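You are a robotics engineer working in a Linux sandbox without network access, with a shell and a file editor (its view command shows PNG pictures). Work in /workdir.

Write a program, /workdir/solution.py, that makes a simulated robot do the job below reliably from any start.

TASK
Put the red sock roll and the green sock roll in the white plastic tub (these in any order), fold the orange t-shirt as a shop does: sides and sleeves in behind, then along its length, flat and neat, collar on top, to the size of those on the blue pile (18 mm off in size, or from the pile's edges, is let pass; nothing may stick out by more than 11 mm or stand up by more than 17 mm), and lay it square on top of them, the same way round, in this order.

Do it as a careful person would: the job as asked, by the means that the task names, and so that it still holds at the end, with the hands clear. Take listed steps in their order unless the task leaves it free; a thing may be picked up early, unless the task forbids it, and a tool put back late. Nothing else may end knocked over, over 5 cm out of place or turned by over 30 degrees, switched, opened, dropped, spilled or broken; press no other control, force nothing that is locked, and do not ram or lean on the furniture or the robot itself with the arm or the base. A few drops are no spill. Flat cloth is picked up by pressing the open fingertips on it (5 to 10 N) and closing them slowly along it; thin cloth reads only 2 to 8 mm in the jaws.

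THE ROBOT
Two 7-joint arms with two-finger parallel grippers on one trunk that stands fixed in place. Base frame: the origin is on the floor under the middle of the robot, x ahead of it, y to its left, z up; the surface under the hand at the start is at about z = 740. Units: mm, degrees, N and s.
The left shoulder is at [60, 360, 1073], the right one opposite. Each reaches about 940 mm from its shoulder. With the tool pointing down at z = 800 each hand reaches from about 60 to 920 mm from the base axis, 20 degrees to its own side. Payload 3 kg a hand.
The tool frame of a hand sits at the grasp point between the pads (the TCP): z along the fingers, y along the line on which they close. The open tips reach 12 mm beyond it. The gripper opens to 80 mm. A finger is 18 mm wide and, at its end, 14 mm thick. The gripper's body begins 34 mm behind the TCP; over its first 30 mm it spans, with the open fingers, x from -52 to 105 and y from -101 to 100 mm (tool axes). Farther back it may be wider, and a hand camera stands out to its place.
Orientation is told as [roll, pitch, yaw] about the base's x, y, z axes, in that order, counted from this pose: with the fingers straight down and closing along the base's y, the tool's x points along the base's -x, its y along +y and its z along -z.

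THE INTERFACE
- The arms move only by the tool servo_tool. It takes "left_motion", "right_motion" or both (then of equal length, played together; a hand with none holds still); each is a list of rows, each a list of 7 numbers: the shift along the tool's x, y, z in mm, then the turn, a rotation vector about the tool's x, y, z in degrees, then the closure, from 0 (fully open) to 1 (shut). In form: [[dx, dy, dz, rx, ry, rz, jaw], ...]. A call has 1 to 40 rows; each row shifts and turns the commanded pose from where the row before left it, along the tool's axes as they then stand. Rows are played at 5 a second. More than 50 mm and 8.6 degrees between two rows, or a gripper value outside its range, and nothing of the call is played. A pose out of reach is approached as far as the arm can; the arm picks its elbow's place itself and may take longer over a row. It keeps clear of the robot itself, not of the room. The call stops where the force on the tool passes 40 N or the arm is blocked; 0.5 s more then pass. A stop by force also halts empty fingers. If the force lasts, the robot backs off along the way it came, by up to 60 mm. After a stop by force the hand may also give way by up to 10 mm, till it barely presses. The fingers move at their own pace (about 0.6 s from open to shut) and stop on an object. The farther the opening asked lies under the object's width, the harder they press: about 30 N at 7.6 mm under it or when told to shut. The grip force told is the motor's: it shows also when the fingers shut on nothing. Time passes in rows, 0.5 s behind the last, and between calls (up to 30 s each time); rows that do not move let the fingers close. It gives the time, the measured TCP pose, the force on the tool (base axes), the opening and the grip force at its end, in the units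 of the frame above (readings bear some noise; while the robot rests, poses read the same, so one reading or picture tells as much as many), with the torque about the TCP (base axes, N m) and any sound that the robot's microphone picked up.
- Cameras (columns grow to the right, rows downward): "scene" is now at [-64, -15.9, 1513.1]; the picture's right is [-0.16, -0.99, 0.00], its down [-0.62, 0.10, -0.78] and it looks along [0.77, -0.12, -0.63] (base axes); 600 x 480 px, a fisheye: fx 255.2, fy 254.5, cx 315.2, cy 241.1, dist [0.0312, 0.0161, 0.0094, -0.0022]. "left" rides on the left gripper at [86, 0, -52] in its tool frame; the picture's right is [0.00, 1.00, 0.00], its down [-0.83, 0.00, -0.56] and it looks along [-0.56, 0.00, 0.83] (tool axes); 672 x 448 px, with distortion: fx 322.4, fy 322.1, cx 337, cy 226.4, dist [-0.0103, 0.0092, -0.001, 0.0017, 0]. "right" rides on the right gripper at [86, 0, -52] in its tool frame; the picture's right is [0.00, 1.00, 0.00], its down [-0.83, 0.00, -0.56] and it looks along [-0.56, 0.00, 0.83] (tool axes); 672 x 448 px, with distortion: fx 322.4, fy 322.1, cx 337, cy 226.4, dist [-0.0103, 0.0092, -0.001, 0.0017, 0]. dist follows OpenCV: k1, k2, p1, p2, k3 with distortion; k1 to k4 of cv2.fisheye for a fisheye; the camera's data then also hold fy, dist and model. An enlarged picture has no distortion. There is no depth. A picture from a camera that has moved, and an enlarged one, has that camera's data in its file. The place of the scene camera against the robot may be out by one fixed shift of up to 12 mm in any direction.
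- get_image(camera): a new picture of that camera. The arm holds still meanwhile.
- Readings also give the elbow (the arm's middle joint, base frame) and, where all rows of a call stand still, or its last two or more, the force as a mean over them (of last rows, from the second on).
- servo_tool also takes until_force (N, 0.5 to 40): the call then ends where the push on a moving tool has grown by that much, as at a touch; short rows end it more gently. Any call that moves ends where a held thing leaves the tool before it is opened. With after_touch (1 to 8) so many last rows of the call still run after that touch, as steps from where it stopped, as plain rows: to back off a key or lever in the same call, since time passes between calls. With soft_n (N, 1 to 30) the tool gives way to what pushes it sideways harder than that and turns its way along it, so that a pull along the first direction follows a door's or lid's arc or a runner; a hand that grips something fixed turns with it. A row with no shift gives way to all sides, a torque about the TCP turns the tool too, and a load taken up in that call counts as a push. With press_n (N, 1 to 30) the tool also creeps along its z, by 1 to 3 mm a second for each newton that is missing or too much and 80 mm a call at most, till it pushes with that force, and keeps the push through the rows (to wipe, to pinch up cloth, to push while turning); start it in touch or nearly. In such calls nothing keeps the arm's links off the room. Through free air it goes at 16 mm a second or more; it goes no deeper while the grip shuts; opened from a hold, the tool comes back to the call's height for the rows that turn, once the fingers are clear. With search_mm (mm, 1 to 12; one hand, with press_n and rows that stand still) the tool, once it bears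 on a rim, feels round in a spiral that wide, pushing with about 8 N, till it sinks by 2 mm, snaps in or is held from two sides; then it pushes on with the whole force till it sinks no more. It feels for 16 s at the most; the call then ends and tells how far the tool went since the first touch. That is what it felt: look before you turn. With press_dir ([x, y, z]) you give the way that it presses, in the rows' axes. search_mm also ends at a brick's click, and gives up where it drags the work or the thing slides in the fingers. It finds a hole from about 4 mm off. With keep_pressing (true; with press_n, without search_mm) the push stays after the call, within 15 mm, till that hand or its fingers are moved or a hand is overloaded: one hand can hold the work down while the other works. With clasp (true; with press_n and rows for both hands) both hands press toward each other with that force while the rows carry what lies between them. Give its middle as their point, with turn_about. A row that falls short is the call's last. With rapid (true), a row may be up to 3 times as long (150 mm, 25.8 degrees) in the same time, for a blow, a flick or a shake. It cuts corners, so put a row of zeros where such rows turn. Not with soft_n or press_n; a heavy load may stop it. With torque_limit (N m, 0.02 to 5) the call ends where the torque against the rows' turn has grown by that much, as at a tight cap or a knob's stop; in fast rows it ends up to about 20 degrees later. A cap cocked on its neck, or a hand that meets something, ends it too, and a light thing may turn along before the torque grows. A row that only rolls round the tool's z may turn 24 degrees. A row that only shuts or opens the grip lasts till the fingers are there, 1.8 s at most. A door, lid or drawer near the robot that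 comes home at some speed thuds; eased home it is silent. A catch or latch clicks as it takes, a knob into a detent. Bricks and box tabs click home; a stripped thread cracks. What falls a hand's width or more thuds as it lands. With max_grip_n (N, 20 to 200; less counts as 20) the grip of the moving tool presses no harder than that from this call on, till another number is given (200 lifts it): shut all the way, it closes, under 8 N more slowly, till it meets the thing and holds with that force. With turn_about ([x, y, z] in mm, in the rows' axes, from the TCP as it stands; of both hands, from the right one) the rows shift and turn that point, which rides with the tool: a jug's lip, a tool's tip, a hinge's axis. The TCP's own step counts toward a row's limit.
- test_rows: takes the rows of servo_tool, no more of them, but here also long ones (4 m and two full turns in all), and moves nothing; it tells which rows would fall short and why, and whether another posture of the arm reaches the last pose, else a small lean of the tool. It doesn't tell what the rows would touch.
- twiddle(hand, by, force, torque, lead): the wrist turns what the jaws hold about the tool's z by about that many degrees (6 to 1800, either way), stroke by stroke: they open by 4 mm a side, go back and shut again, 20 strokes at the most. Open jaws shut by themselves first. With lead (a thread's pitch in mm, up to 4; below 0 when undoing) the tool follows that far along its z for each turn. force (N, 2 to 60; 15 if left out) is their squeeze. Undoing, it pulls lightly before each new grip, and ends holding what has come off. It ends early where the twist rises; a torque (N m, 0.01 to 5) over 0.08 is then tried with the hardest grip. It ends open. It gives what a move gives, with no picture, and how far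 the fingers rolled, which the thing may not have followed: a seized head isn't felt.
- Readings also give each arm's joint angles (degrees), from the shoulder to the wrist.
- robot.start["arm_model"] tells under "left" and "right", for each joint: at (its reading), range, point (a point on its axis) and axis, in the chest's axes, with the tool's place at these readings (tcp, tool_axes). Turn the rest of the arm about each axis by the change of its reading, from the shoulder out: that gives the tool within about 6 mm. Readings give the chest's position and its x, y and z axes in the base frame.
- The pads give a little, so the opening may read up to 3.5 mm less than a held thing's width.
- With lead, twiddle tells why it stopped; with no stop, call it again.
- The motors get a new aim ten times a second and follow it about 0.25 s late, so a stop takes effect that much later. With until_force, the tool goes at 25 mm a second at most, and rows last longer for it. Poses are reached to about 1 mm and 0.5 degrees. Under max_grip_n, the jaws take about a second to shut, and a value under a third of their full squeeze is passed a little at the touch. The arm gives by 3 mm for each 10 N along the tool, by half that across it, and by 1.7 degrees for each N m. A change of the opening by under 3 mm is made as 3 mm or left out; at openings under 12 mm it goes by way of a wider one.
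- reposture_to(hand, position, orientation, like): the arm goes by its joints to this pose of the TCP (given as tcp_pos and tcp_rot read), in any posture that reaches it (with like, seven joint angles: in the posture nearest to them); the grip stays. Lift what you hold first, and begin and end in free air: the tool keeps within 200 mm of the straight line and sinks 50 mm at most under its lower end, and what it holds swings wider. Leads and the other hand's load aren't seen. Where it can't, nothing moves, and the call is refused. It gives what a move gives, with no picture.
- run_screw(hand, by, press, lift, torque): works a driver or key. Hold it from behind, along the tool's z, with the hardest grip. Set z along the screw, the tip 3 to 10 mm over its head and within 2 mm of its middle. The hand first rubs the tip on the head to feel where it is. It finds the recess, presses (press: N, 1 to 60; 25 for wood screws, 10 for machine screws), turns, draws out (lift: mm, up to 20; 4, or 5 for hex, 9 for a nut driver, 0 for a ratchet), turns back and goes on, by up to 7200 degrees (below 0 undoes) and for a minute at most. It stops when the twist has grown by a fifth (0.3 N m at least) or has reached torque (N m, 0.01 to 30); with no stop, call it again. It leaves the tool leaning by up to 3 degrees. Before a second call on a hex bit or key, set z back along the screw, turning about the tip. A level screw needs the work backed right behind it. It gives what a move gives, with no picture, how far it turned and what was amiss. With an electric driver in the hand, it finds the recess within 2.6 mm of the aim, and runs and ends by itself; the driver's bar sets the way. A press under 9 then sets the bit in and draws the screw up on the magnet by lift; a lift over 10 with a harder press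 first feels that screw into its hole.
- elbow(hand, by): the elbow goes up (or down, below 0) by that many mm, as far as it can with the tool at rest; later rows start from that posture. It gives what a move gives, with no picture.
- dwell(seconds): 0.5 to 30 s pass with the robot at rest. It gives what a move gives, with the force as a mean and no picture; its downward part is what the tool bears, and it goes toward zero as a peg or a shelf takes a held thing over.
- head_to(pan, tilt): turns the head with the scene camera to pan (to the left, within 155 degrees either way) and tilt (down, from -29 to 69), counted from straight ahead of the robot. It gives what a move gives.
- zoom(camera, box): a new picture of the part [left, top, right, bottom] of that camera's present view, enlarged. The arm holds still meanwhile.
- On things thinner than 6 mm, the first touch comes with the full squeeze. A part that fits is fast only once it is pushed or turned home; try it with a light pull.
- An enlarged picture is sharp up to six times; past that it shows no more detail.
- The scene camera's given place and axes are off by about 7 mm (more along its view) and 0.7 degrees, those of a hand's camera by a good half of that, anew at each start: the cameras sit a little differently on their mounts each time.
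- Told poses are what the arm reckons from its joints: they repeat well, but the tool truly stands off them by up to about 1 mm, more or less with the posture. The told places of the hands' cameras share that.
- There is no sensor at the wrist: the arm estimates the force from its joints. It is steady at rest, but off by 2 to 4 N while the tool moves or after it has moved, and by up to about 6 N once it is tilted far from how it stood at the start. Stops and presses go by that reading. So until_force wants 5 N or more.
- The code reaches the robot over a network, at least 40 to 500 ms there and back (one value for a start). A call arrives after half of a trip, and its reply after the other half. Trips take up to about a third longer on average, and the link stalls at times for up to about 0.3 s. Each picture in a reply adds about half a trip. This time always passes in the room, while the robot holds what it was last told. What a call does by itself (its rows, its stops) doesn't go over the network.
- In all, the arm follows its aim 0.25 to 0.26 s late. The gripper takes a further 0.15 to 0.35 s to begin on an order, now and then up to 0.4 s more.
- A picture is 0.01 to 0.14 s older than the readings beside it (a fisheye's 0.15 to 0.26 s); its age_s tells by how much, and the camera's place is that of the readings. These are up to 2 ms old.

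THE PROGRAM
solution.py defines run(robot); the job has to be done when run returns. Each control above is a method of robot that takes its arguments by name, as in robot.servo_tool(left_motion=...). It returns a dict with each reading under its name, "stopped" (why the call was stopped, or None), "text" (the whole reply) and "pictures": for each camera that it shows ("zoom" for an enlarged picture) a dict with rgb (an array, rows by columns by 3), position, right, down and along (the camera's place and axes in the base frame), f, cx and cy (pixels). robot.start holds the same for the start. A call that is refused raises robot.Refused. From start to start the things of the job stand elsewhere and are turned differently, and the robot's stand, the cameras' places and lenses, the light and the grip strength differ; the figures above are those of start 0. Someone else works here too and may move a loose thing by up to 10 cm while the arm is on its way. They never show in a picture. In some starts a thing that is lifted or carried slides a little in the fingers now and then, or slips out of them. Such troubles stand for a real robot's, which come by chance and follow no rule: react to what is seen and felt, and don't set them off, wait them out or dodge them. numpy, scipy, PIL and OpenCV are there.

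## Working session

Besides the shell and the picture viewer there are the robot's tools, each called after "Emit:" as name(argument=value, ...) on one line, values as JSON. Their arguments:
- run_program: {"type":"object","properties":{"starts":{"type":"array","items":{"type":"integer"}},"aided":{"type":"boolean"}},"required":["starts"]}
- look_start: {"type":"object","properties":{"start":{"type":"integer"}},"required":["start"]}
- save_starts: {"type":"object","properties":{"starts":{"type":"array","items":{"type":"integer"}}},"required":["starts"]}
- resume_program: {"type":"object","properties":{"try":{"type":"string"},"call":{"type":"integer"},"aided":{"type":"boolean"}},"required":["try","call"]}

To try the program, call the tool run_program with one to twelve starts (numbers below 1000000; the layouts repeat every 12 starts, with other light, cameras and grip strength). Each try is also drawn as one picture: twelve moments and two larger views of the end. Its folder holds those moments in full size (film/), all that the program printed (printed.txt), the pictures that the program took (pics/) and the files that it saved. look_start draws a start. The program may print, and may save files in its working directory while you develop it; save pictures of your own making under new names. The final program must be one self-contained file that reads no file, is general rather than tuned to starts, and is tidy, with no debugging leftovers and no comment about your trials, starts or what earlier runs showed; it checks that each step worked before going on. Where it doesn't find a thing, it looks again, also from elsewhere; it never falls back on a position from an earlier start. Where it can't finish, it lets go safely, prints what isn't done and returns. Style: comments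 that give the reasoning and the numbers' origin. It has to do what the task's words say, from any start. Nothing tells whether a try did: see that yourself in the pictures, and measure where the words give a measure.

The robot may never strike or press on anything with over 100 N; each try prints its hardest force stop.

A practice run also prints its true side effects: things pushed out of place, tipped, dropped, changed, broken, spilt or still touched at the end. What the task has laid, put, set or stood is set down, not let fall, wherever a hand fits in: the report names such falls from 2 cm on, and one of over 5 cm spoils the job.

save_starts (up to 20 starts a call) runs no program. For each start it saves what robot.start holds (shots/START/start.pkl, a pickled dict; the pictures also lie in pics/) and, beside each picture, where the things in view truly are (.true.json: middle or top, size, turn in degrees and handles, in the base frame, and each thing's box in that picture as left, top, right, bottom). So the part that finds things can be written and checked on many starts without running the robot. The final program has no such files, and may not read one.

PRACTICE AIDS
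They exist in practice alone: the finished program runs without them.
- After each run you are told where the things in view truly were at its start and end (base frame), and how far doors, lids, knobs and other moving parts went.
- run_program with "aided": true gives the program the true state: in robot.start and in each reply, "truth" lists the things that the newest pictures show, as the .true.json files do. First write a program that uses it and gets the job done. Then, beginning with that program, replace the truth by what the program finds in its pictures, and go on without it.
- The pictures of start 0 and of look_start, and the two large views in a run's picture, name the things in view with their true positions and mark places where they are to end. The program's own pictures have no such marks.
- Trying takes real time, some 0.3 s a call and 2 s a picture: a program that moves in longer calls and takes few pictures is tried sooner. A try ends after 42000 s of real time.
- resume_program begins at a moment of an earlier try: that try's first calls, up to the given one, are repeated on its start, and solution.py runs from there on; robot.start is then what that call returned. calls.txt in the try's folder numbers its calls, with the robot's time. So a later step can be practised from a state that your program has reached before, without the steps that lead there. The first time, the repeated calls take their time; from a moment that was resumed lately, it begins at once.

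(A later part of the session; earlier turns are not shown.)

```bash
cd /workdir && cat src/e_socks.py src/f_outline.py src/g_cloth.py
```

```text
# ---------------------------------------------------------------- socks
# The tub stands at the end of the arm's reach. The hand gets there only leaning outward, and it
# can lean only with its camera on the far side. So a roll is taken across its width with that
# lean, turned to point away from the robot and set down in one half of the tub.

SOCKS = ("red sock roll", "green sock roll")
SOCK_SLOT = 35.0                              # half a roll and some play from the tub's middle
SOCK_FREE = 60.0                              # a roll is 53 mm wide when the jaws stop squeezing it
SOCK_OFFSET = 6.0                             # gripped this far toward its near end, for reach
SOCK_LEAN = 26.0


def over_tub(cell, hand, opening):
    """Look down into the tub from above its near side, and note where it stands now.

    A held roll hides the lower half of the picture. What is left spans 210 mm of the table, so
    a tub that was moved may take a second look from farther out or in.
    """
    tub = cell.boxes["tub"]
    out = unit(tub.middle - shoulder(hand)[:2])
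    for short in (120.0, 60.0, 180.0, 230.0):
        cell.travel(**{hand: pose(tub.middle - short * out, TABLE + 310, bearing(out) - 180 * SIDE[hand], opening, 25 * out)})
        picture = cell.picture(hand)
        seen = find_box(picture, "tub")
        if seen:
            cell.boxes["tub"] = seen
            return picture
    raise Trouble("the tub is out of sight")


def socks_in_tub(cell, picture):
    """The middles of the rolls that lie in the tub."""
    inside = {}
    for name in SOCKS:
        points = points_of(opened(plan(picture, TABLE + 30, coloured(picture, THINGS[name][0])) > 0.5, 3))
        # A wall or the other roll may hide much of a roll, whose outline has 3000 mm2.
        if len(points) * GRID ** 2 > 500 and cell.boxes["tub"].gap(np.median(points, axis=0)) < -8:
            inside[name] = np.median(points, axis=0)
    return inside


def take_sock(cell, hand, name):
    arms = cell.arms
    sock = cell.find(name, hand)
    for _ in range(4):
        # The camera looks along the roll. It goes to the side that needs the least winding of the wrist.
        yaw = min((sock.turn + k * 180 for k in range(-2, 3)), key=lambda y: abs(y + 100 * SIDE[hand]))
        toward = -heading(yaw)
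        cell.travel(**{hand: pose(sock.middle - 50 * toward, TABLE + 125, yaw, OPEN, 12 * toward)})
        # A last look from close by, in case the roll was moved while the arm was on its way.
        again = find_box(cell.picture(hand), name)
        if again is None or np.linalg.norm(again.middle - sock.middle) > 8 or abs(wrap(again.turn - sock.turn, 180)) > 12:
            sock = cell.boxes[name] = again or cell.find(name, hand)
            continue
        pile = cell.boxes["pile"]
        level = pile.top if pile.gap(again.middle) < 0 else TABLE
        grips = [pose(again.middle - SOCK_OFFSET * toward, level + 15, yaw, 76.0, lean * toward)
                 for lean in np.arange(SOCK_LEAN, -1.0, -2.0)]
        grip = next((p for p in grips if clearance(p, cell.obstacles()) >= 5), grips[-1])
        arms.must({hand: changed(grip, z=grip[2] + 50)})
        if arms.go({hand: grip, "speed": 10}, until_force=10):
            arms.go({hand: changed(grip, opening=SHUT)})
        arms.go({hand: changed(arms.at(hand), z=grip[2] + 100), "speed": 30})
        return arms.holds(hand) and arms.width(hand) > 12
    return False


def set_sock_down(cell, hand, taken):
    """Set the held roll in the half of the tub that is free. Returns without it if it was lost."""
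    arms = cell.arms
    over_tub(cell, hand, SHUT)
    tub = cell.boxes["tub"]
    along = heading(tub.turn)
    out = across(along) * np.sign(across(along) @ (tub.middle - shoulder(hand)[:2]))
    slots = [tub.middle + s * SOCK_SLOT * along for s in (-1, 1)]
    slot = max(slots, key=lambda s: min([np.linalg.norm(s - t) for t in taken] or [np.linalg.norm(s - shoulder(hand)[:2])]))
    # The tub is 119 mm wide inside and the roll 64 mm long, so the roll may lie 12 mm short of the middle.
    spot = pose(slot - (12 + SOCK_OFFSET) * out, TABLE + 19, arms.at(hand)[3], SHUT, SOCK_LEAN * out)
    spot[3] += wrap(bearing(-out) - spot[3])
    # With more lean the gripper's body comes down to the rim, and the roll is let go some mm higher.
    spot[2] += max(0.0, tub.top + 2 - body_points(reachable(hand, spot))[:, 2].min())
    arms.must({hand: changed(spot, z=TABLE + 100)}, {hand: changed(spot, z=TABLE + 68), "speed": 20})
    if arms.holds(hand):
        arms.go({hand: spot, "speed": 8}, until_force=7)
        arms.go({hand: changed(arms.at(hand), opening=SOCK_FREE)})
    arms.must({hand: changed(arms.at(hand), z=CLEAR), "speed": 25})


def put_socks_away(cell, hand="right"):
    cell.find("tub", hand)
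    inside = {}
    for _ in range(7):
        left_out = [name for name in SOCKS if name not in inside]
        if not left_out:
            return
        try:
            if take_sock(cell, hand, left_out[0]):
                set_sock_down(cell, hand, list(inside.values()))
        except Trouble as trouble:
            print("socks:", trouble)
        if cell.arms.holds(hand):
            raise Trouble("no way to set the %s down" % left_out[0])
        inside = socks_in_tub(cell, over_tub(cell, hand, OPEN))
    raise Trouble("the sock rolls are not both in the tub")


# ---------------------------------------------------------------- the shirt's outline
# Points of the flat shirt are given as (aside, down): mm from its middle line and from the line
# through the collar's tips. The figures are measured on pictures of the shirt lying flat.

NECK = [(0, 18), (30, 13), (57, 0), (69, 11)]
SHOULDER = [(152, 44), (215, 80)]
CUFF = [(273, 127), (222, 212)]
HALF_WIDTH, LENGTH = 180.0, 485.0


def mirrored(points):
    return [(-aside, down) for aside, down in reversed(points)]


# Stretches of the outline, all running round the shirt the same way, for the side with aside > 0.
TOP_PART = mirrored(NECK[1:]) + NECK + SHOULDER
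SLEEVE_PART = NECK + SHOULDER + CUFF
HEM_PART = [(HALF_WIDTH, LENGTH - 140), (HALF_WIDTH, LENGTH), (HALF_WIDTH - 170, LENGTH)]


class Lie:
    """How a flat part of the shirt lies: where its pattern's origin is, and the bearing of "down"."""

    def __init__(self, origin, turn, misfit=0.0):
        self.origin, self.turn, self.misfit = np.asarray(origin, float), turn, misfit

    def at(self, points):
        points = np.asarray(points, float)
        return self.origin + points[..., 1:] * heading(self.turn) - points[..., :1] * across(heading(self.turn))

    def pattern(self, points):
        d = np.asarray(points, float) - self.origin
        return np.stack([-d @ across(heading(self.turn)), d @ heading(self.turn)], -1)


class Sight:
    """The shirt as one picture shows it on the level plane at height z."""

    def __init__(self, picture, z, front):
        self.picture, self.z = picture, z
        found = patches(opened(plan(picture, z, coloured(picture, "orange")) > 0.5, 3), 2500.0)
        if not found:
            raise Trouble("the shirt is not in view")
        self.mask = found[0]
        self.points = points_of(self.mask)
        # Where the cloth hangs over the table's edge or leaves the picture, its outline tells nothing.
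        shown = plan(picture, z, unhidden(picture).astype(np.float32)) > 0.9
        self.known = (cv2.erode(shown.astype(np.uint8), np.ones((5, 5))) > 0) & (PLAN_X[:, None] > front)
        depth = [cv2.distanceTransform(m.astype(np.uint8), cv2.DIST_L2, 5) for m in (~self.mask, self.mask)]
        self.outside = GRID * (depth[0] - depth[1] + self.mask - 0.5)
        contours = cv2.findContours(self.mask.astype(np.uint8), cv2.RETR_EXTERNAL, cv2.CHAIN_APPROX_NONE)[0]
        columns, rows = max(contours, key=len)[:, 0].T
        self.rim = to_base(rows, columns)[self.known[rows, columns]]

    def _errors(self, points, wanted, order):
        """By how much points are farther out of the cloth than wanted. Unseen ones count as 6 mm."""
        columns, rows = np.moveaxis(to_plan(points), -1, 0)
        error = map_coordinates(self.outside, [rows, columns], order=order, mode="nearest") - wanted
        return np.where(map_coordinates(self.known, [rows, columns], order=0), error, 6.0)

    def fit(self, part, side, turn, leeway):
        """The lie at which a stretch of the pattern, on that side (1 or -1), best follows the outline.

        Probes 4 mm inside and outside of the stretch are tried all along the outline and at all
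        turns within the leeway, and the best tries are refined. The misfit is their mean error in mm.
        """
        corners = np.array(part, float)
        run = np.r_[0.0, np.cumsum(np.linalg.norm(np.diff(corners, axis=0), axis=1))]
        line = np.stack([np.interp(np.arange(0.0, run[-1], 8.0), run, c) for c in corners.T], 1)
        step = np.gradient(line, axis=0)
        outward = np.c_[step[:, 1], -step[:, 0]] / np.linalg.norm(step, axis=1)[:, None]
        probes = np.vstack([line + 4 * outward, line - 4 * outward]) * (side, 1)
        wanted = np.repeat([4.0, -4.0], len(line))
        anchor = line[len(line) // 4] * (side, 1)
        tries = []
        for angle in np.arange(turn - leeway, turn + leeway + 1, 5.0):
            shape = Lie((0, 0), angle).at(probes - anchor)
            cost = np.minimum(np.abs(self._errors(self.rim[::3, None] + shape, wanted, 0)), 12).mean(1)
            tries.append((cost.min(), *self.rim[::3][cost.argmin()], angle))
        lies = []
        for _, *guess in sorted(tries)[:3]:
            best = least_squares(lambda g: self._errors(Lie(g[:2], g[2]).at(probes - anchor), wanted, 1), guess,
                                 loss="cauchy", f_scale=2.0, x_scale=(1, 1, 0.4), max_nfev=20)
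            lies.append(Lie(Lie(best.x[:2], best.x[2]).at(-anchor), best.x[2], np.minimum(np.abs(best.fun), 12).mean()))
        return min(lies, key=lambda lie: lie.misfit)

    def tip(self, direction):
        """The shirt's farthest point that way, and the direction from it into the cloth."""
        reach = self.points @ direction
        tip = self.points[reach > reach.max() - 3].mean(0)
        return tip, unit(self.points[np.linalg.norm(self.points - tip, axis=1) < 45].mean(0) - tip)

    def edge(self, lie, side, begin, end):
        """How far aside, at those two distances down, the straight line along one long edge runs."""
        aside, down = lie.pattern(self.points).T
        steps = np.arange(begin, end, 10.0)
        bands = [(d + 5, (side * aside[(down >= d) & (down < d + 10)]).max()) for d in steps if ((down >= d) & (down < d + 10)).any()]
        at, reach = np.array(bands).T
        line = least_squares(lambda k: np.interp(at, (begin, end), k) - reach, [np.median(reach)] * 2, loss="cauchy", f_scale=2.0)
        return side * line.x

    def ends(self, lie, aside):
        """How far down the cloth begins and ends on the line that far aside."""
        across_line, down = lie.pattern(self.points).T
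        down = down[np.abs(across_line - aside) < 4]
        if len(down) < 100:
            raise Trouble("the shirt is not where its outline said")
        return np.percentile(down, [0.2, 99.8]) + (-GRID / 2, GRID / 2)

    def ring(self, lie):
        """How much darker than the cloth beside it the seam is that only the front's collar has.

        That seam follows an ellipse 67 mm wide and 70 mm deep. It is sought within 8 mm of there.
        """
        light = np.log(cv2.GaussianBlur(self.picture["rgb"][..., 1].astype(np.float32), (0, 0), 0.5) + 3)
        angles = np.radians(np.arange(-58.0, 59.0, 1.5))
        shifts = np.mgrid[-8:9:1.0, -3:14:1.0].reshape(2, -1).T[:, None]

        def along(grown):
            flat = lie.at(shifts + np.c_[(67 + grown) * np.sin(angles), (70 + grown) * np.cos(angles)])
            columns, rows = project(self.picture, np.dstack([flat, np.full(flat.shape[:2], self.z)]))
            return map_coordinates(light, [rows, columns], order=1, mode="nearest")

        return np.clip((along(-4.0) + along(9.0)) / 2 - along(0.0), -0.1, 0.1).mean(1).max()


# ---------------------------------------------------------------- handling cloth

PINCH_FORCE = 8.0                             # flat cloth wants 5 to 10 N
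PINCH = 40.0                                  # opening that gathers a ridge of 20 mm between the pads
RIDGE = PINCH / 2
LOOSE = 48.0                                  # opening that lets a bunch of cloth go
AJAR = 16.0                                   # and one that just frees a ridge


def touching(p, level=TABLE):
    """Pose p at the height at which the lowest corner of its fingers, 18 by 14 mm, meets the level."""
    axes = tool_axes(p)
    return changed(p, z=level + 9 * abs(axes[2, 0]) + (p[6] / 2 + 14) * abs(axes[2, 1]))


def pinch_pose(cell, hand, xy, ridge, opening=PINCH, slack=0.0):
    """The best pose that pinches up a ridge with about that bearing at the flat point xy.

    The hand leans where reach or the things on the table ask for it, rather about the line of
    closing than along it, since both tips should touch.
    """
    options = [(abs(tilt) + 3 * abs(cant) + 0.8 * abs(off) + 0.1 * abs(yaw - ridge), yaw, tilt, cant)
               for off in np.arange(-slack, slack + 1, 10.0) for k in range(-2, 3)
               for yaw in [ridge + off + 180 * k] if yaw_fits(hand, xy, yaw)
               for tilt in range(-36, 21, 4) for cant in (-12, -6, 0, 6, 12)]
    for _, yaw, tilt, cant in sorted(options):
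        p = touching(pose(xy, TABLE, yaw, opening, tilt * heading(yaw) + cant * across(heading(yaw))))
        if wrist_distance(hand, p) <= WRIST_REACH and clearance(p, cell.obstacles()) >= 5:
            return p
    raise Trouble("the %s hand cannot pinch at %s" % (hand, np.round(xy)))


def pinch(cell, **grips):
    """Press the open tips on the cloth and shut them. A hand that caught nothing tries again, wider and slower."""
    arms = cell.arms

    def above(height, speed, **change):
        return {**{h: changed(p, z=p[2] + height, **change) for h, p in grips.items()}, "speed": speed}

    arms.must(above(85, ROW_SHIFT), above(35, 25), above(8, 14))
    for closing_rows, next_opening in ((1, 46.0), (3, 58.0), (3, None)):
        here = {h: arms.at(h) for h in grips}
        # Pressing creeps at 16 mm a second or more. Seven rows cover the last 8 mm and build up the force.
        if not arms.go({**here, "rows": 7}, {**{h: changed(p, opening=SHUT) for h, p in here.items()}, "rows": closing_rows},
                       press_n=PINCH_FORCE):
            arms.go({h: changed(arms.at(h), opening=SHUT) for h in grips})
        grips = {h: p for h, p in grips.items() if not arms.holds(h)}
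        if not grips:
            return
        if next_opening:
            arms.must(above(8, 14, opening=SHUT), above(8, 14, opening=next_opening))
    raise Trouble("a pinch caught no cloth")


def pinch_tip(cell, hand, tip, inward):
    """Take a corner of the shirt, with the ridge running into the cloth."""
    ridge = -90 * SIDE[hand] + wrap(bearing(inward) + 90 * SIDE[hand])
    pinch(cell, **{hand: pinch_pose(cell, hand, tip + 17 * inward, ridge, 46.0, slack=40.0)})


def carry(cell, *legs, **options):
    """Move hands that hold the shirt, and make sure that they still do."""
    holding = [h for h in HANDS if cell.arms.holds(h)]
    done = cell.arms.go(*legs, **options)
    if not all(cell.arms.holds(h) for h in holding if cell.arms.opening[h] == SHUT):
        raise Trouble("the shirt slipped out of the fingers")
    if not done and not options:
        raise Trouble("a move with the shirt was cut short: %s" % (cell.arms.now["stopped"] or "out of reach"))
    return done


def release(poses):
    """The legs that let the cloth go at these poses and rise from it."""
    loose = {h: changed(p, opening=LOOSE) for h, p in poses.items() if h in HANDS}
    return [loose, {**{h: changed(p, z=p[2] + 40) for h, p in loose.items()}, "speed": 20},
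            {h: changed(p, z=max(p[2] + 60, CLEAR)) for h, p in loose.items()}]


def ease_off(poses):
    """The legs that let a fold go. Fingers that barely open and rise slowly do not take it along."""
    ajar = {h: changed(p, opening=AJAR) for h, p in poses.items() if h in HANDS}
    return [ajar, {**{h: changed(p, z=p[2] + 40) for h, p in ajar.items()}, "speed": 14},
            {h: changed(p, z=p[2] + 105) for h, p in ajar.items()}]


def keep_one(cell):
    """Open and park the hands, but for one that has hold of the shirt. Returns that hand, or None."""
    arms = cell.arms
    kept = next((h for h in HANDS if arms.holds(h)), None)
    idle = [h for h in HANDS if h != kept]
    arms.go({h: changed(arms.at(h), opening=OPEN) for h in idle})
    cell.travel(**{h: cell.parked(h) for h in idle})
    return kept


def look(cell, hand, y, z=TABLE + 3):
    return Sight(cell.view(hand, y), z, cell.front + 4)
```

```bash
cd /workdir && cat src/h_open.py src/i_fold.py src/x10.py src/spy.py build.sh; cat src/starts.py | cut -c1-300
```

```text
# ---------------------------------------------------------------- opening the shirt out
# The lowest point of a hanging cloth is a corner, and a cloth that is trailed onto the table lies
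# with that corner bare at its end. From a cuff it is the opposite corner of the hem. Held by
# those two, the other sleeve hangs free, and its shoulder is on the same side as the hem corner.
# Held by that shoulder and that corner, the whole shirt hangs open.

DIAGONAL = 520.0                              # cuff to hem corner is 577 mm, less the grips and some slack
FOLD = 107.0                                  # half the pile's width
SHOULDER_GRIP, HEM_GRIP = (FOLD, 44.0), (FOLD, LENGTH - 14)       # a whole finger inside the edge
SIDE_SPAN = HEM_GRIP[1] - SHOULDER_GRIP[1]
CUFF_HANG = CUFF[0][0] + FOLD - RIDGE         # how low the far cuff hangs from a fold's line
BODY_HANG = HALF_WIDTH + FOLD - RIDGE         # and how low the far side of the body
FITS = 3.0                                    # a flat part fits the pattern to 1 or 2 mm, any other to 4 or more
FRONT_RING = 0.04                             # the front's collar seam reads 0.07 to 0.09, plain cloth 0.015


def empty_basket(cell):
    """Lift the heap out and trail it onto the table between the pile and the basket."""
    arms = cell.arms
    for height in (53.0, 35.0, 20.0, 20.0, None):
        picture = cell.view("left", cell.boxes["basket"].middle[1], -6.0)
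        basket = cell.find("basket", "left", picture)
        cloth = points_of(opened(plan(picture, TABLE + 40, coloured(picture, "orange")) > 0.5, 5))
        cloth = cloth[basket.gap(cloth) < -12]
        if len(cloth) * GRID ** 2 < 400:
            return
        if height is None:
            raise Trouble("the shirt is still in the basket")
        middle = cloth[np.argmin(np.linalg.norm(cloth - cloth.mean(0), axis=1))]
        along, aside = basket.local(middle)
        middle = basket.middle + np.clip(along, -120, 120) * heading(basket.turn) + np.clip(aside, -65, 65) * across(heading(basket.turn))
        grip = pose(middle, TABLE + height, basket.turn, PINCH)
        begin = max(cell.boxes["pile"].corners()[:, 1].max() + 50, -300.0)
        last = pose((660.0, basket.corners()[:, 1].min() - 70), TABLE + 60, 0.0, SHUT)
        try:
            arms.must({"left": changed(grip, z=CLEAR), "right": cell.parked("right")}, {"left": grip, "speed": 25},
                      {"left": changed(grip, opening=SHUT)})
            if arms.holds("left"):
                # The heap hangs 250 mm low. It goes down more gently than 45 degrees, so its end trails.
                carry(cell, {"left": pose(middle, TABLE + 350, 0.0, SHUT)}, {"left": changed(last, xy=(660.0, begin), z=TABLE + 300)},
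                      {"left": changed(last, xy=(660.0, begin + 15), z=TABLE + 265)}, {"left": last, "speed": 40}, *release({"left": last}))
        except Trouble as trouble:
            print("emptying the basket:", trouble)
            let_go(cell)


def make_room(cell):
    """Push the basket out of the arms' way, and choose where along the table the shirt is to lie."""
    basket = cell.boxes["basket"]
    cell.move_basket(basket.moved((895 + basket.length / 2, max(basket.middle[1], 240.0)), 0.0), 25.0)
    # The hem goes as far left as the right hand can follow, unless the pile or the table's end decide.
    hem = min(max(360.0, cell.boxes["pile"].corners()[:, 1].max() + 20 + LENGTH), cell.left_edge - 30)
    cell.lane = hem - (LENGTH - HEM_GRIP[1]) - SIDE_SPAN / 2


def trail(cell, hand, *legs):
    """Hang the shirt from the hand and trail it toward the hand's side, then go on with the legs."""
    def spot(x, y, height):
        return {hand: pose((x, 20.0 + y * SIDE[hand]), TABLE + height, -55.0 * SIDE[hand], SHUT)}

    # The shirt hangs 550 mm low from a corner. The hand stays high enough to keep it off the pile.
    here = cell.arms.at(hand)
    carry(cell, {hand: changed(here, z=max(here[2], TABLE + 150)), OTHER[hand]: cell.parked(OTHER[hand])},
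          spot(700, -80, 610), {**spot(720, -110, 590), "rows": 2}, spot(690, 60, 480), spot(650, 220, 390), *legs)


def let_go(cell):
    """Lay the shirt on the middle of the table if a hand has it, and open both hands."""
    hand = keep_one(cell)
    if hand:
        last = {hand: pose((660.0, 20.0 + 100 * SIDE[hand]), TABLE + 90, -55.0 * SIDE[hand], SHUT)}
        trail(cell, hand, last, *release(last))


def take_end(cell, hand):
    """Trail the shirt from the hand and take its end with the other."""
    other, side = OTHER[hand], SIDE[hand]
    trail(cell, hand, {hand: pose((600.0, 20.0 + 330 * side), TABLE + 280, -55.0 * side, SHUT)})
    pinch_tip(cell, other, *look(cell, other, 20.0 - 80 * side, TABLE + 4).tip(heading(-100 * side)))


def pair(x, y, span, height, lead=(0.0, 0.0), yaw=85.0):
    """Both shut hands side by side about y. The left one is ahead by lead, in x and in height."""
    return {"left": pose((x + lead[0], y + span / 2), TABLE + height + lead[1], -yaw, SHUT),
            "right": pose((x, y - span / 2), TABLE + height, yaw, SHUT)}


def draw_apart(cell, place, span):
    """Lift the shirt to place(span). False if it comes taut before the hands are that far apart."""
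    arms = cell.arms
    sure = min(np.linalg.norm(arms.at("left")[:3] - arms.at("right")[:3]) + 20, span - 10)
    carry(cell, {h: changed(arms.at(h), z=max(arms.at(h)[2], TABLE + 80)) for h in HANDS}, place(sure))
    return carry(cell, {**place(span), "speed": 5}, until_force=10)


def lay_diagonal(cell, y):
    """Trail the part below the taut diagonal onto the table, away from its edge, and let the right hand go."""
    # That part hangs 340 mm low. Its end is drawn over the table's front edge, which smooths it.
    end = {"left": pose((860.0, y + 230), TABLE + 75, -85.0, SHUT), "right": pose((830.0, y - 220), TABLE + 60, 85.0, SHUT)}
    carry(cell, pair(cell.front - 40, y, DIAGONAL, 400), pair(cell.front - 40, y, DIAGONAL, 270), pair(660, y, DIAGONAL, 170),
          pair(825, y + 10, DIAGONAL - 20, 95), end, *release({"right": end["right"]}))


def find_shirt(cell):
    """A sight of the whole shirt, wherever it lies on the table."""
    for hand, y in (("right", -120.0), ("left", 150.0), ("right", -400.0), ("left", 400.0)):
        try:
            sight = look(cell, hand, y, TABLE + 6)
        except Trouble:
            continue
        middle = sight.points[:, 1].mean()
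        return sight if abs(middle - y) < 120 else look(cell, "left" if middle > 0 else "right", middle, TABLE + 6)
    raise Lost("the shirt is not on the table")


def take_by_side(cell, tries):
    """End with the right hand on a shoulder and the left on the hem corner below it."""
    arms = cell.arms
    y = max(60.0, cell.boxes["pile"].corners()[:, 1].max() + 255)
    for attempt in range(tries):
        try:
            if not any(arms.holds(h) for h in HANDS):
                pinch_tip(cell, "right", *find_shirt(cell).tip(heading(-90 + 35 * (attempt % 3))))
            hand = "right" if arms.holds("right") else "left"
            take_end(cell, hand)
            if not draw_apart(cell, lambda span: pair(720, 40, span, 420), DIAGONAL):
                # The first grip was not on a corner, but the second is.
                carry(cell, {hand: changed(arms.at(hand), opening=OPEN)}, {hand: cell.parked(hand)})
                continue
            lay_diagonal(cell, y)
            sight = look(cell, "right", y - 90)
            lie, mirror = sight.fit(SLEEVE_PART, -1, 38.0, 45.0), sight.fit(SLEEVE_PART, 1, -38.0, 45.0)
            note("sleeve", lie, mirror)
            if lie.misfit < min(mirror.misfit, FITS):
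                pinch(cell, right=pinch_pose(cell, "right", lie.at((-FOLD, SHOULDER_GRIP[1])), lie.turn, slack=30.0))
                return
            if mirror.misfit < FITS:          # the left hand had the cuff: begin again from the free sleeve
                arms.must(*release({"left": arms.at("left")}), {"left": cell.parked("left")})
                tip = mirror.at(CUFF[0])
                pinch_tip(cell, "right", tip, unit(mirror.at((200.0, 140.0)) - tip))
        except Trouble as trouble:
            print("opening the shirt:", trouble)
            keep_one(cell)
    raise Trouble("the shirt could not be opened out")


def spread(cell, lead):
    """Draw the shirt over the table's front edge, away from the robot, which smooths its near side.

    The left hand is ahead by lead along the cloth if it holds the hem's corner, not the fold's line.
    """
    def at(x, height, slope):
        return pair(cell.front + x, cell.lane, SIDE_SPAN, height, lead * heading(slope))

    draw_apart(cell, lambda span: pair(620, cell.lane, span, CUFF_HANG + 40, (0.0, lead)), SIDE_SPAN)
    end = at(300, 35, 35)
    carry(cell, at(-60, CUFF_HANG + 20, 90), at(-60, 200, 90), at(70, 120, 55), {**at(260, 70, 40), "speed": 40},
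          {**end, "speed": 25}, *release(end))


def pinch_line(cell, right, left):
    ridge = bearing(left - right)
    pinch(cell, right=pinch_pose(cell, "right", right, ridge), left=pinch_pose(cell, "left", left, ridge - 180))


def open_out(cell, tries):
    """Lay the shirt face up, collar to the right, and take it by the ends of the near fold's line."""
    cell.arms.raise_elbows()
    take_by_side(cell, tries)
    spread(cell, 60.0)
    for _ in range(3):
        sight = look(cell, "left", cell.lane - 20)
        top, hem = sight.fit(TOP_PART, -1, 90.0, 30.0), sight.fit(HEM_PART, -1, 90.0, 30.0)
        grips = top.at((-FOLD, SHOULDER_GRIP[1])), hem.at((-FOLD, HEM_GRIP[1]))
        span = np.linalg.norm(grips[1] - grips[0])
        note("spread", top, hem, span, sight.ring(top))
        if max(top.misfit, hem.misfit) > FITS + 1.5 or not SIDE_SPAN - 80 < span < SIDE_SPAN + 25:
            break
        pinch_line(cell, *grips)
        if sight.ring(top) > FRONT_RING and max(top.misfit, hem.misfit) < FITS and span > SIDE_SPAN - 25:
            return
        spread(cell, 0.0)                     # this turns the shirt over and smooths its other side
    raise Trouble("the shirt does not lie open")


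# ---------------------------------------------------------------- folding
# The shirt lies face up along the table with its collar to the right. Each fold is made the way
# it is done in the air: two hands pinch the ends of the fold's line and lift it, so that the
# part beyond hangs down, and that part is trailed under as the line is laid down again.

WIDTH = 211.0                                 # the pile's shirts look 205 to 215 mm wide
PACKET = 236.0                                # and 228 to 244 mm long
ROLL = 8.0                                    # a fold that is let go rolls out this far beyond the tips
DRAG = 25.0                                   # a laid sheet is drawn on this far, which takes its slack out
LOW = 10.0                                    # height of the tips when they let a fold go
NEAR_END, FAR_DRAG, LONG_DRAG, LONG_PINCH = 35.0, 25.0, 25.0, PINCH


def fold_near_side(cell):
    """Lift the whole shirt by the near fold's line and trail it toward the robot."""
    def at(x, height, speed=ROW_SHIFT):
        return {**pair(cell.front + x, cell.lane, SIDE_SPAN, height, yaw=90.0), "speed": speed}

    # First the front is drawn over the table's edge, which turns back a corner that lies folded on it.
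    carry(cell, at(20, 220), at(-60, CUFF_HANG + 15), at(-60, 150), at(70, 80), at(270, 70, 40), at(370, CUFF_HANG + 12))
    # On a slope of 40 degrees every part, once it has touched, has more way left than it hung low.
    end = at(NEAR_END, LOW, 16)
    carry(cell, at(378, CUFF_HANG, 15), at(345, BODY_HANG, 32), at(NEAR_END + 31, 24, 32), end, *ease_off(end))


def far_grips(cell):
    """The ends of the far fold's line, measured from the near fold."""
    sight = look(cell, "left", cell.lane - 20)
    top = sight.fit(TOP_PART, 1, 90.0, 25.0)
    span = (60.0, LENGTH - 20)
    near, far = sight.edge(top, -1, *span), sight.edge(top, 1, 260.0, span[1])
    note("near fold", top, near, far, sight.ring(top))
    if top.misfit > FITS + 0.5 or abs(near[0] + WIDTH / 2) > 30:
        raise Trouble("the near side is not folded as it should be")
    fold = top.at(np.c_[near, span])
    lie = Lie(fold[0], bearing(fold[1] - fold[0]))
    # The drag at the end of the fold draws the far edge out by more than the near fold follows.
    line = WIDTH - (FAR_DRAG - RIDGE + ROLL) + (FAR_DRAG - 7) / 2
    begin, end = sight.ends(lie, line)
    return lie.at([(line, begin + 17), (line, end - 14)])


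def fold_far_side(cell):
    """Raise the far fold's line like a lid over the near fold, and tuck the far side under it."""
    right, left = far_grips(cell)
    pinch_line(cell, right, left)
    held, inward = {h: cell.arms.at(h) for h in HANDS}, across(unit(left - right))

    def at(way, height, speed):
        # The lean lifts the far end of the gripper's body over the basket's rim.
        return {**{h: changed(p, xy=p[:2] + way * inward, z=TABLE + height, lean=-8 * inward) for h, p in held.items()}, "speed": speed}

    # The sleeve hangs 142 mm low and the body's side 49 mm. Each needs as much way to lie down again.
    end = at(RIDGE - FAR_DRAG, LOW + 1, 16)
    carry(cell, at(35, 60, 35), at(105, 140, 40), at(165, 168, 35), at(156, 148, 25), at(64, 62, 28), at(22, 24, 20), end, *ease_off(end))


def middle_grips(cell):
    """The far and the near grip for the fold across the strip."""
    sight = look(cell, "left", cell.lane - 20, TABLE + 7)
    box = box_round(sight.points, TABLE)
    lie = Lie(box.middle, 90 + wrap(box.turn - 90, 180))
    near, far = (sight.edge(lie, side, -190.0, 220.0) for side in (-1, 1))
    # The collar's tips are to end a little beyond the hem.
    middle = (sight.ends(lie, 0.0)[1] - box.length / 2) / 2 + 4
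    note("strip", box.middle, box.turn, box.length, box.width, near, far, far - near, middle)
    if np.abs(far - near - WIDTH).max() > 45 or abs(box.length - LENGTH) > 30:
        raise Trouble("the sides are not folded as they should be")
    return lie.at([(far.mean() - 14, middle), (near.mean() + 20, middle)]), box


def fold_onto_pile(cell, far, near):
    """Lift the strip by its middle, turn it and trail both halves onto the pile, the collar's on top."""
    pile = cell.boxes["pile"]
    turn, span = bearing(far - near), np.linalg.norm(far - near)
    # The wrists pass each other only if the near hand leans back.
    cell.travel(right=pose(near - (20, 150), CLEAR + 60, turn, LONG_PINCH, 20 * heading(turn)),
                left=pose(far + (0, 110), CLEAR + 60, turn - 180, LONG_PINCH))
    cell.arms.raise_elbows()
    pinch(cell, left=touching(pose(far, TABLE + 3, turn - 180, LONG_PINCH)),
          right=touching(pose(near, TABLE + 3, turn, LONG_PINCH, 20 * heading(turn))))

    def at(middle, height, angle, speed):
        half, z = span / 2 * heading(angle), pile.top + height
        return {"left": pose(middle + half, z, angle - 180, SHUT), "right": pose(middle - half, z, angle, SHUT, 20 * heading(angle)),
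                "speed": speed}

    hang, here, along, angle = (LENGTH - LONG_PINCH) / 2, (far + near) / 2, heading(pile.turn), pile.turn + 90
    last = pile.middle + (3 - PACKET / 2 + ROLL) * along
    touch = last + (hang + LONG_DRAG) * along
    carry(cell, *(at(here + (touch - here) * k, hang + 25, turn + (angle - turn) * k, 40) for k in np.linspace(0, 1, 5)))
    end = at(last, LOW + 5, angle, 14)
    carry(cell, at(touch, hang, angle, 12), at(last + 28 * along, 30, angle, 26), end, *ease_off(end))
    cell.travel(left=cell.parked("left"))


def fold_and_stack(cell, tries):
    open_out(cell, tries)
    fold_near_side(cell)
    fold_far_side(cell)
    grips, strip = middle_grips(cell)
    # The left hand reaches the pile only if that is pushed up to the shirt.
    pile = cell.find("pile", "right")
    goal = pile.moved((668.0, strip.corners()[:, 1].min() - 125), 0.0)
    if goal.middle[1] > pile.middle[1] + 20:
        cell.move_pile(goal, 22.0)
    fold_onto_pile(cell, *grips)


def put_back(cell):
    """Return what was pushed aside."""
    if "basket" in cell.home:
        cell.move_basket(cell.home["basket"], 28.0)
    if "pile" in cell.home:
        cell.boxes["full pile"] = cell.boxes["pile"]
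        cell.move_pile(cell.home["pile"], 28.0, "full pile")


def note(what, *a):
    print(what, *[("[%s %.1f m%.1f]" % (x.origin, x.turn, x.misfit)) if isinstance(x, Lie) else np.round(x, 3) for x in a])

def which(robot):
    return min(STARTS, key=lambda n: np.linalg.norm(np.array(STARTS[n]) - np.r_[robot.start["left_tcp_pos"], robot.start["right_tcp_pos"]]))

def inspect(cell):
    pile = cell.boxes["pile"]
    sight = look(cell, "right", pile.middle[1], pile.top + 14)
    b = box_round(sight.points, 0); print("packet", b.middle, b.turn, b.length, b.width, "pile", pile.middle, pile.turn)
    cell.travel(right=pose(pile.middle + (30, 0), TABLE + 240, 0, OPEN, (-15, 0))); cell.picture("right")
    cell.travel(right=pose(pile.middle + (-20, -170), TABLE + 130, 90, OPEN, (0, 25))); cell.picture("right")
    cell.travel(right=pose(pile.middle + (-10, -70), TABLE + 363, 0, OPEN, (-10, 0)))

def run(robot):
    global NEAR_END, FAR_DRAG, LONG_DRAG, LONG_PINCH
    cell = Cell(robot); arms = cell.arms
    n = which(robot)
    NEAR_END = (35.0, 22.0)[n % 2]; FAR_DRAG = (25.0, 16.0)[n // 2 % 2]; LONG_DRAG, LONG_PINCH = ((25.0, 40.0), (40.0, 40.0), (25.0, 30.0))[n // 4]
    print("variant", n, NEAR_END, FAR_DRAG, LONG_DRAG, LONG_PINCH)
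    _look = look
    def look2(cell, hand, y, z=TABLE + 3):
        s = _look(cell, hand, y, z)
        if not any(arms.holds(h) for h in HANDS) and abs(y - cell.lane + 20) < 1: peek(cell, (235, 235, 385, 335))
        return s
    globals()["look"] = look2
    _carry = carry
    def carry2(cell, *legs, **k):
        r = _carry(cell, *legs, **k)
        if all(arms.holds(h) for h in HANDS) and np.linalg.norm(arms.at("left")[:2] - arms.at("right")[:2]) < 230:
            peek(cell, (290, 170, 470, 320))
        return r
    globals()["carry"] = carry2
    try:
        cell.survey()
        put_socks_away(cell)
        empty_basket(cell)
        make_room(cell); print("basket", cell.boxes["basket"].middle, cell.boxes["basket"].turn, "lane", cell.lane)
        fold_and_stack(cell, 2)
        inspect(cell)
    except (Trouble, Lost) as t:
        print("TROUBLE", t); peek(cell)
        return
    try:
        put_back(cell); print("back", {k: (b.middle, b.turn) for k, b in cell.boxes.items()}, {k: (b.middle, b.turn) for k, b in cell.home.items()})
    except Trouble as t:
        print("TROUBLE", t)


import time as _time, json as _json
_LOG = open("log.txt", "a"); _ST = open("state.jsonl", "a")
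def print(*a):
    _LOG.write(" ".join(str(x) for x in a) + "\n"); _LOG.flush()
np.set_printoptions(precision=1, suppress=True, linewidth=200)
PEEK = globals().get("PEEK", False)
_CELL = []
_init = Cell.__init__
def _init2(self, robot):
    _init(self, robot); _CELL.append(self)
Cell.__init__ = _init2
def _box(b): return [list(map(float, b.middle)), float(b.turn), float(b.length), float(b.width), float(b.top)]
def _dump(n):
    if _CELL:
        c = _CELL[-1]
        _ST.write(_json.dumps(dict(n=n, errors={h: list(map(float, e)) for h, e in c.errors.items()}, boxes={k: _box(b) for k, b in c.boxes.items()},
            home={k: _box(b) for k, b in getattr(c, "home", {}).items()}, front=None if c.front is None else float(c.front), left_edge=float(min(c.left_edge, 9999)), lane=float(getattr(c, "lane", 0) or 0),
            yaw={h: float(v) for h, v in c.arms.yaw.items()}, opening={h: float(v) for h, v in c.arms.opening.items()})) + "\n"); _ST.flush()
def restore(robot, s):
    c = Cell(robot); c.errors = {h: np.array(e) for h, e in s["errors"].items()}; c.boxes = {k: Box(*b) for k, b in s["boxes"].items()}
    c.home = {k: Box(*b) for k, b in s["home"].items()}; c.front = s["front"]; c.left_edge = s.get("left_edge", 9999); c.lane = s["lane"]; c.arms.yaw = s["yaw"]; c.arms.opening = s["opening"]
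    robot._n = s["n"]
    return c
def peek(cell, box=(165, 70, 465, 370)):
    cell.robot.zoom(camera="scene", box=list(box))
class Spy:
    def __init__(self, robot):
        self._r = robot; self.start = robot.start; self.Refused = robot.Refused; self._t = robot.start["time"]; self._n = 0; self._w = _time.time()
    def __getattr__(self, name):
        def call(**k):
            _dump(self._n)
            r = getattr(self._r, name)(**k); self._n += 1
            s = "  #%d %s t=%.1f(+%.1f) w=%.0f" % (self._n, name[:5], r.get("time", self._t), r.get("time", self._t) - self._t, _time.time() - self._w); self._t = r.get("time", self._t)
            if name == "servo_tool":
                s += " %dr " % len(k.get("left_motion") or k.get("right_motion")) + " ".join(n for n in k if "motion" not in n)
                for h in HANDS:
                    if h + "_motion" in k:
                        s += " %s%s%s w%.1f F%s" % (h[0].upper(), np.round(r[h + "_tcp_pos"]).astype(int), np.round(r[h + "_tcp_rot"]).astype(int), r[h + "_width"], np.round(r[h + "_ft_force"]).astype(int)) + " e%s" % np.round(r[h + "_elbow"]).astype(int)
                s += " " + " ".join(l[:170] for l in r["text"].split("\n") if not l.startswith(("time", "left_", "right_", "chest", "head", "left joints", "right joints", "truth", "stops so far")))
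            elif name in ("elbow", "reposture_to"):
                h = k["hand"]; s += " %s %s%s e%s q%s " % (h, np.round(r[h + "_tcp_pos"]).astype(int), np.round(r[h + "_tcp_rot"]).astype(int), np.round(r[h + "_elbow"]).astype(int), np.round(r[h + "_joint angles"]).astype(int))
                s += " ".join(l[:170] for l in r["text"].split("\n") if not l.startswith(("time", "left_", "right_", "chest", "head", "left joints", "right joints", "truth", "stops so far")))
            elif name in ("get_image", "zoom"):
                s += " " + k["camera"]
                for t in r.get("truth") or []:
                    if "orange" in t.get("name", "") and t["lies_open"] != 0.19: s += " TRUTH %s top %d open %.2f" % (np.array(t["own_corners"] + [t["neck"]]).astype(int).tolist(), t["top_z"], t["lies_open"]) + (" CORNERS %s" % np.array(t["corners"]).astype(int).tolist() if t["lies_open"] < 0.65 else "")
                    if "blue" in t.get("name", "") and t["centre"][2] > 765: s += " BLUE %s %s" % (t["centre"][:2], t["yaw"])
            print(s)
            if PEEK and name == "servo_tool" and not set(k) & {"press_n"} and any(0.8 < r[h + "_width"] < 14 and r[h + "_tcp_pos"][2] > 880 for h in HANDS):
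                self.zoom(camera="scene", box=[165, 70, 465, 370])
            return r
        return call
_run = run
def run(robot):
    spy = Spy(robot)
    try:
        if robot.start['time'] == 0 and globals().get("HEAD", True): spy.head_to(pan=3, tilt=35)
        _run(spy)
    except Exception:
        import traceback; print(traceback.format_exc()); raise
    finally:
        _dump(spy._n)
#!/bin/sh
# build.sh tail.py [more]  -> dev solution with logging
cd /workdir; cat src/[a-y]_*.py "$@" src/spy.py > solution.py; python3 -m py_compile solution.py
STARTS = {0: [545.5, 212.6, 1009.0, 554.6, -268.7, 1054.1], 1: [491.5, 246.2, 1016.5, 484.8, -238.6, 1046.6], 2: [630.7, 153.4, 1027.9, 520.1, -386.0, 1070.1], 3: [590.6, 192.9, 1078.1, 453.2, -250.1, 1059.1], 4: [509.1, 160.0, 1071.2, 579.6, -391.1, 1039.8], 5: [488.6, 231.0, 1041.3, 514.2, -210.0,
```

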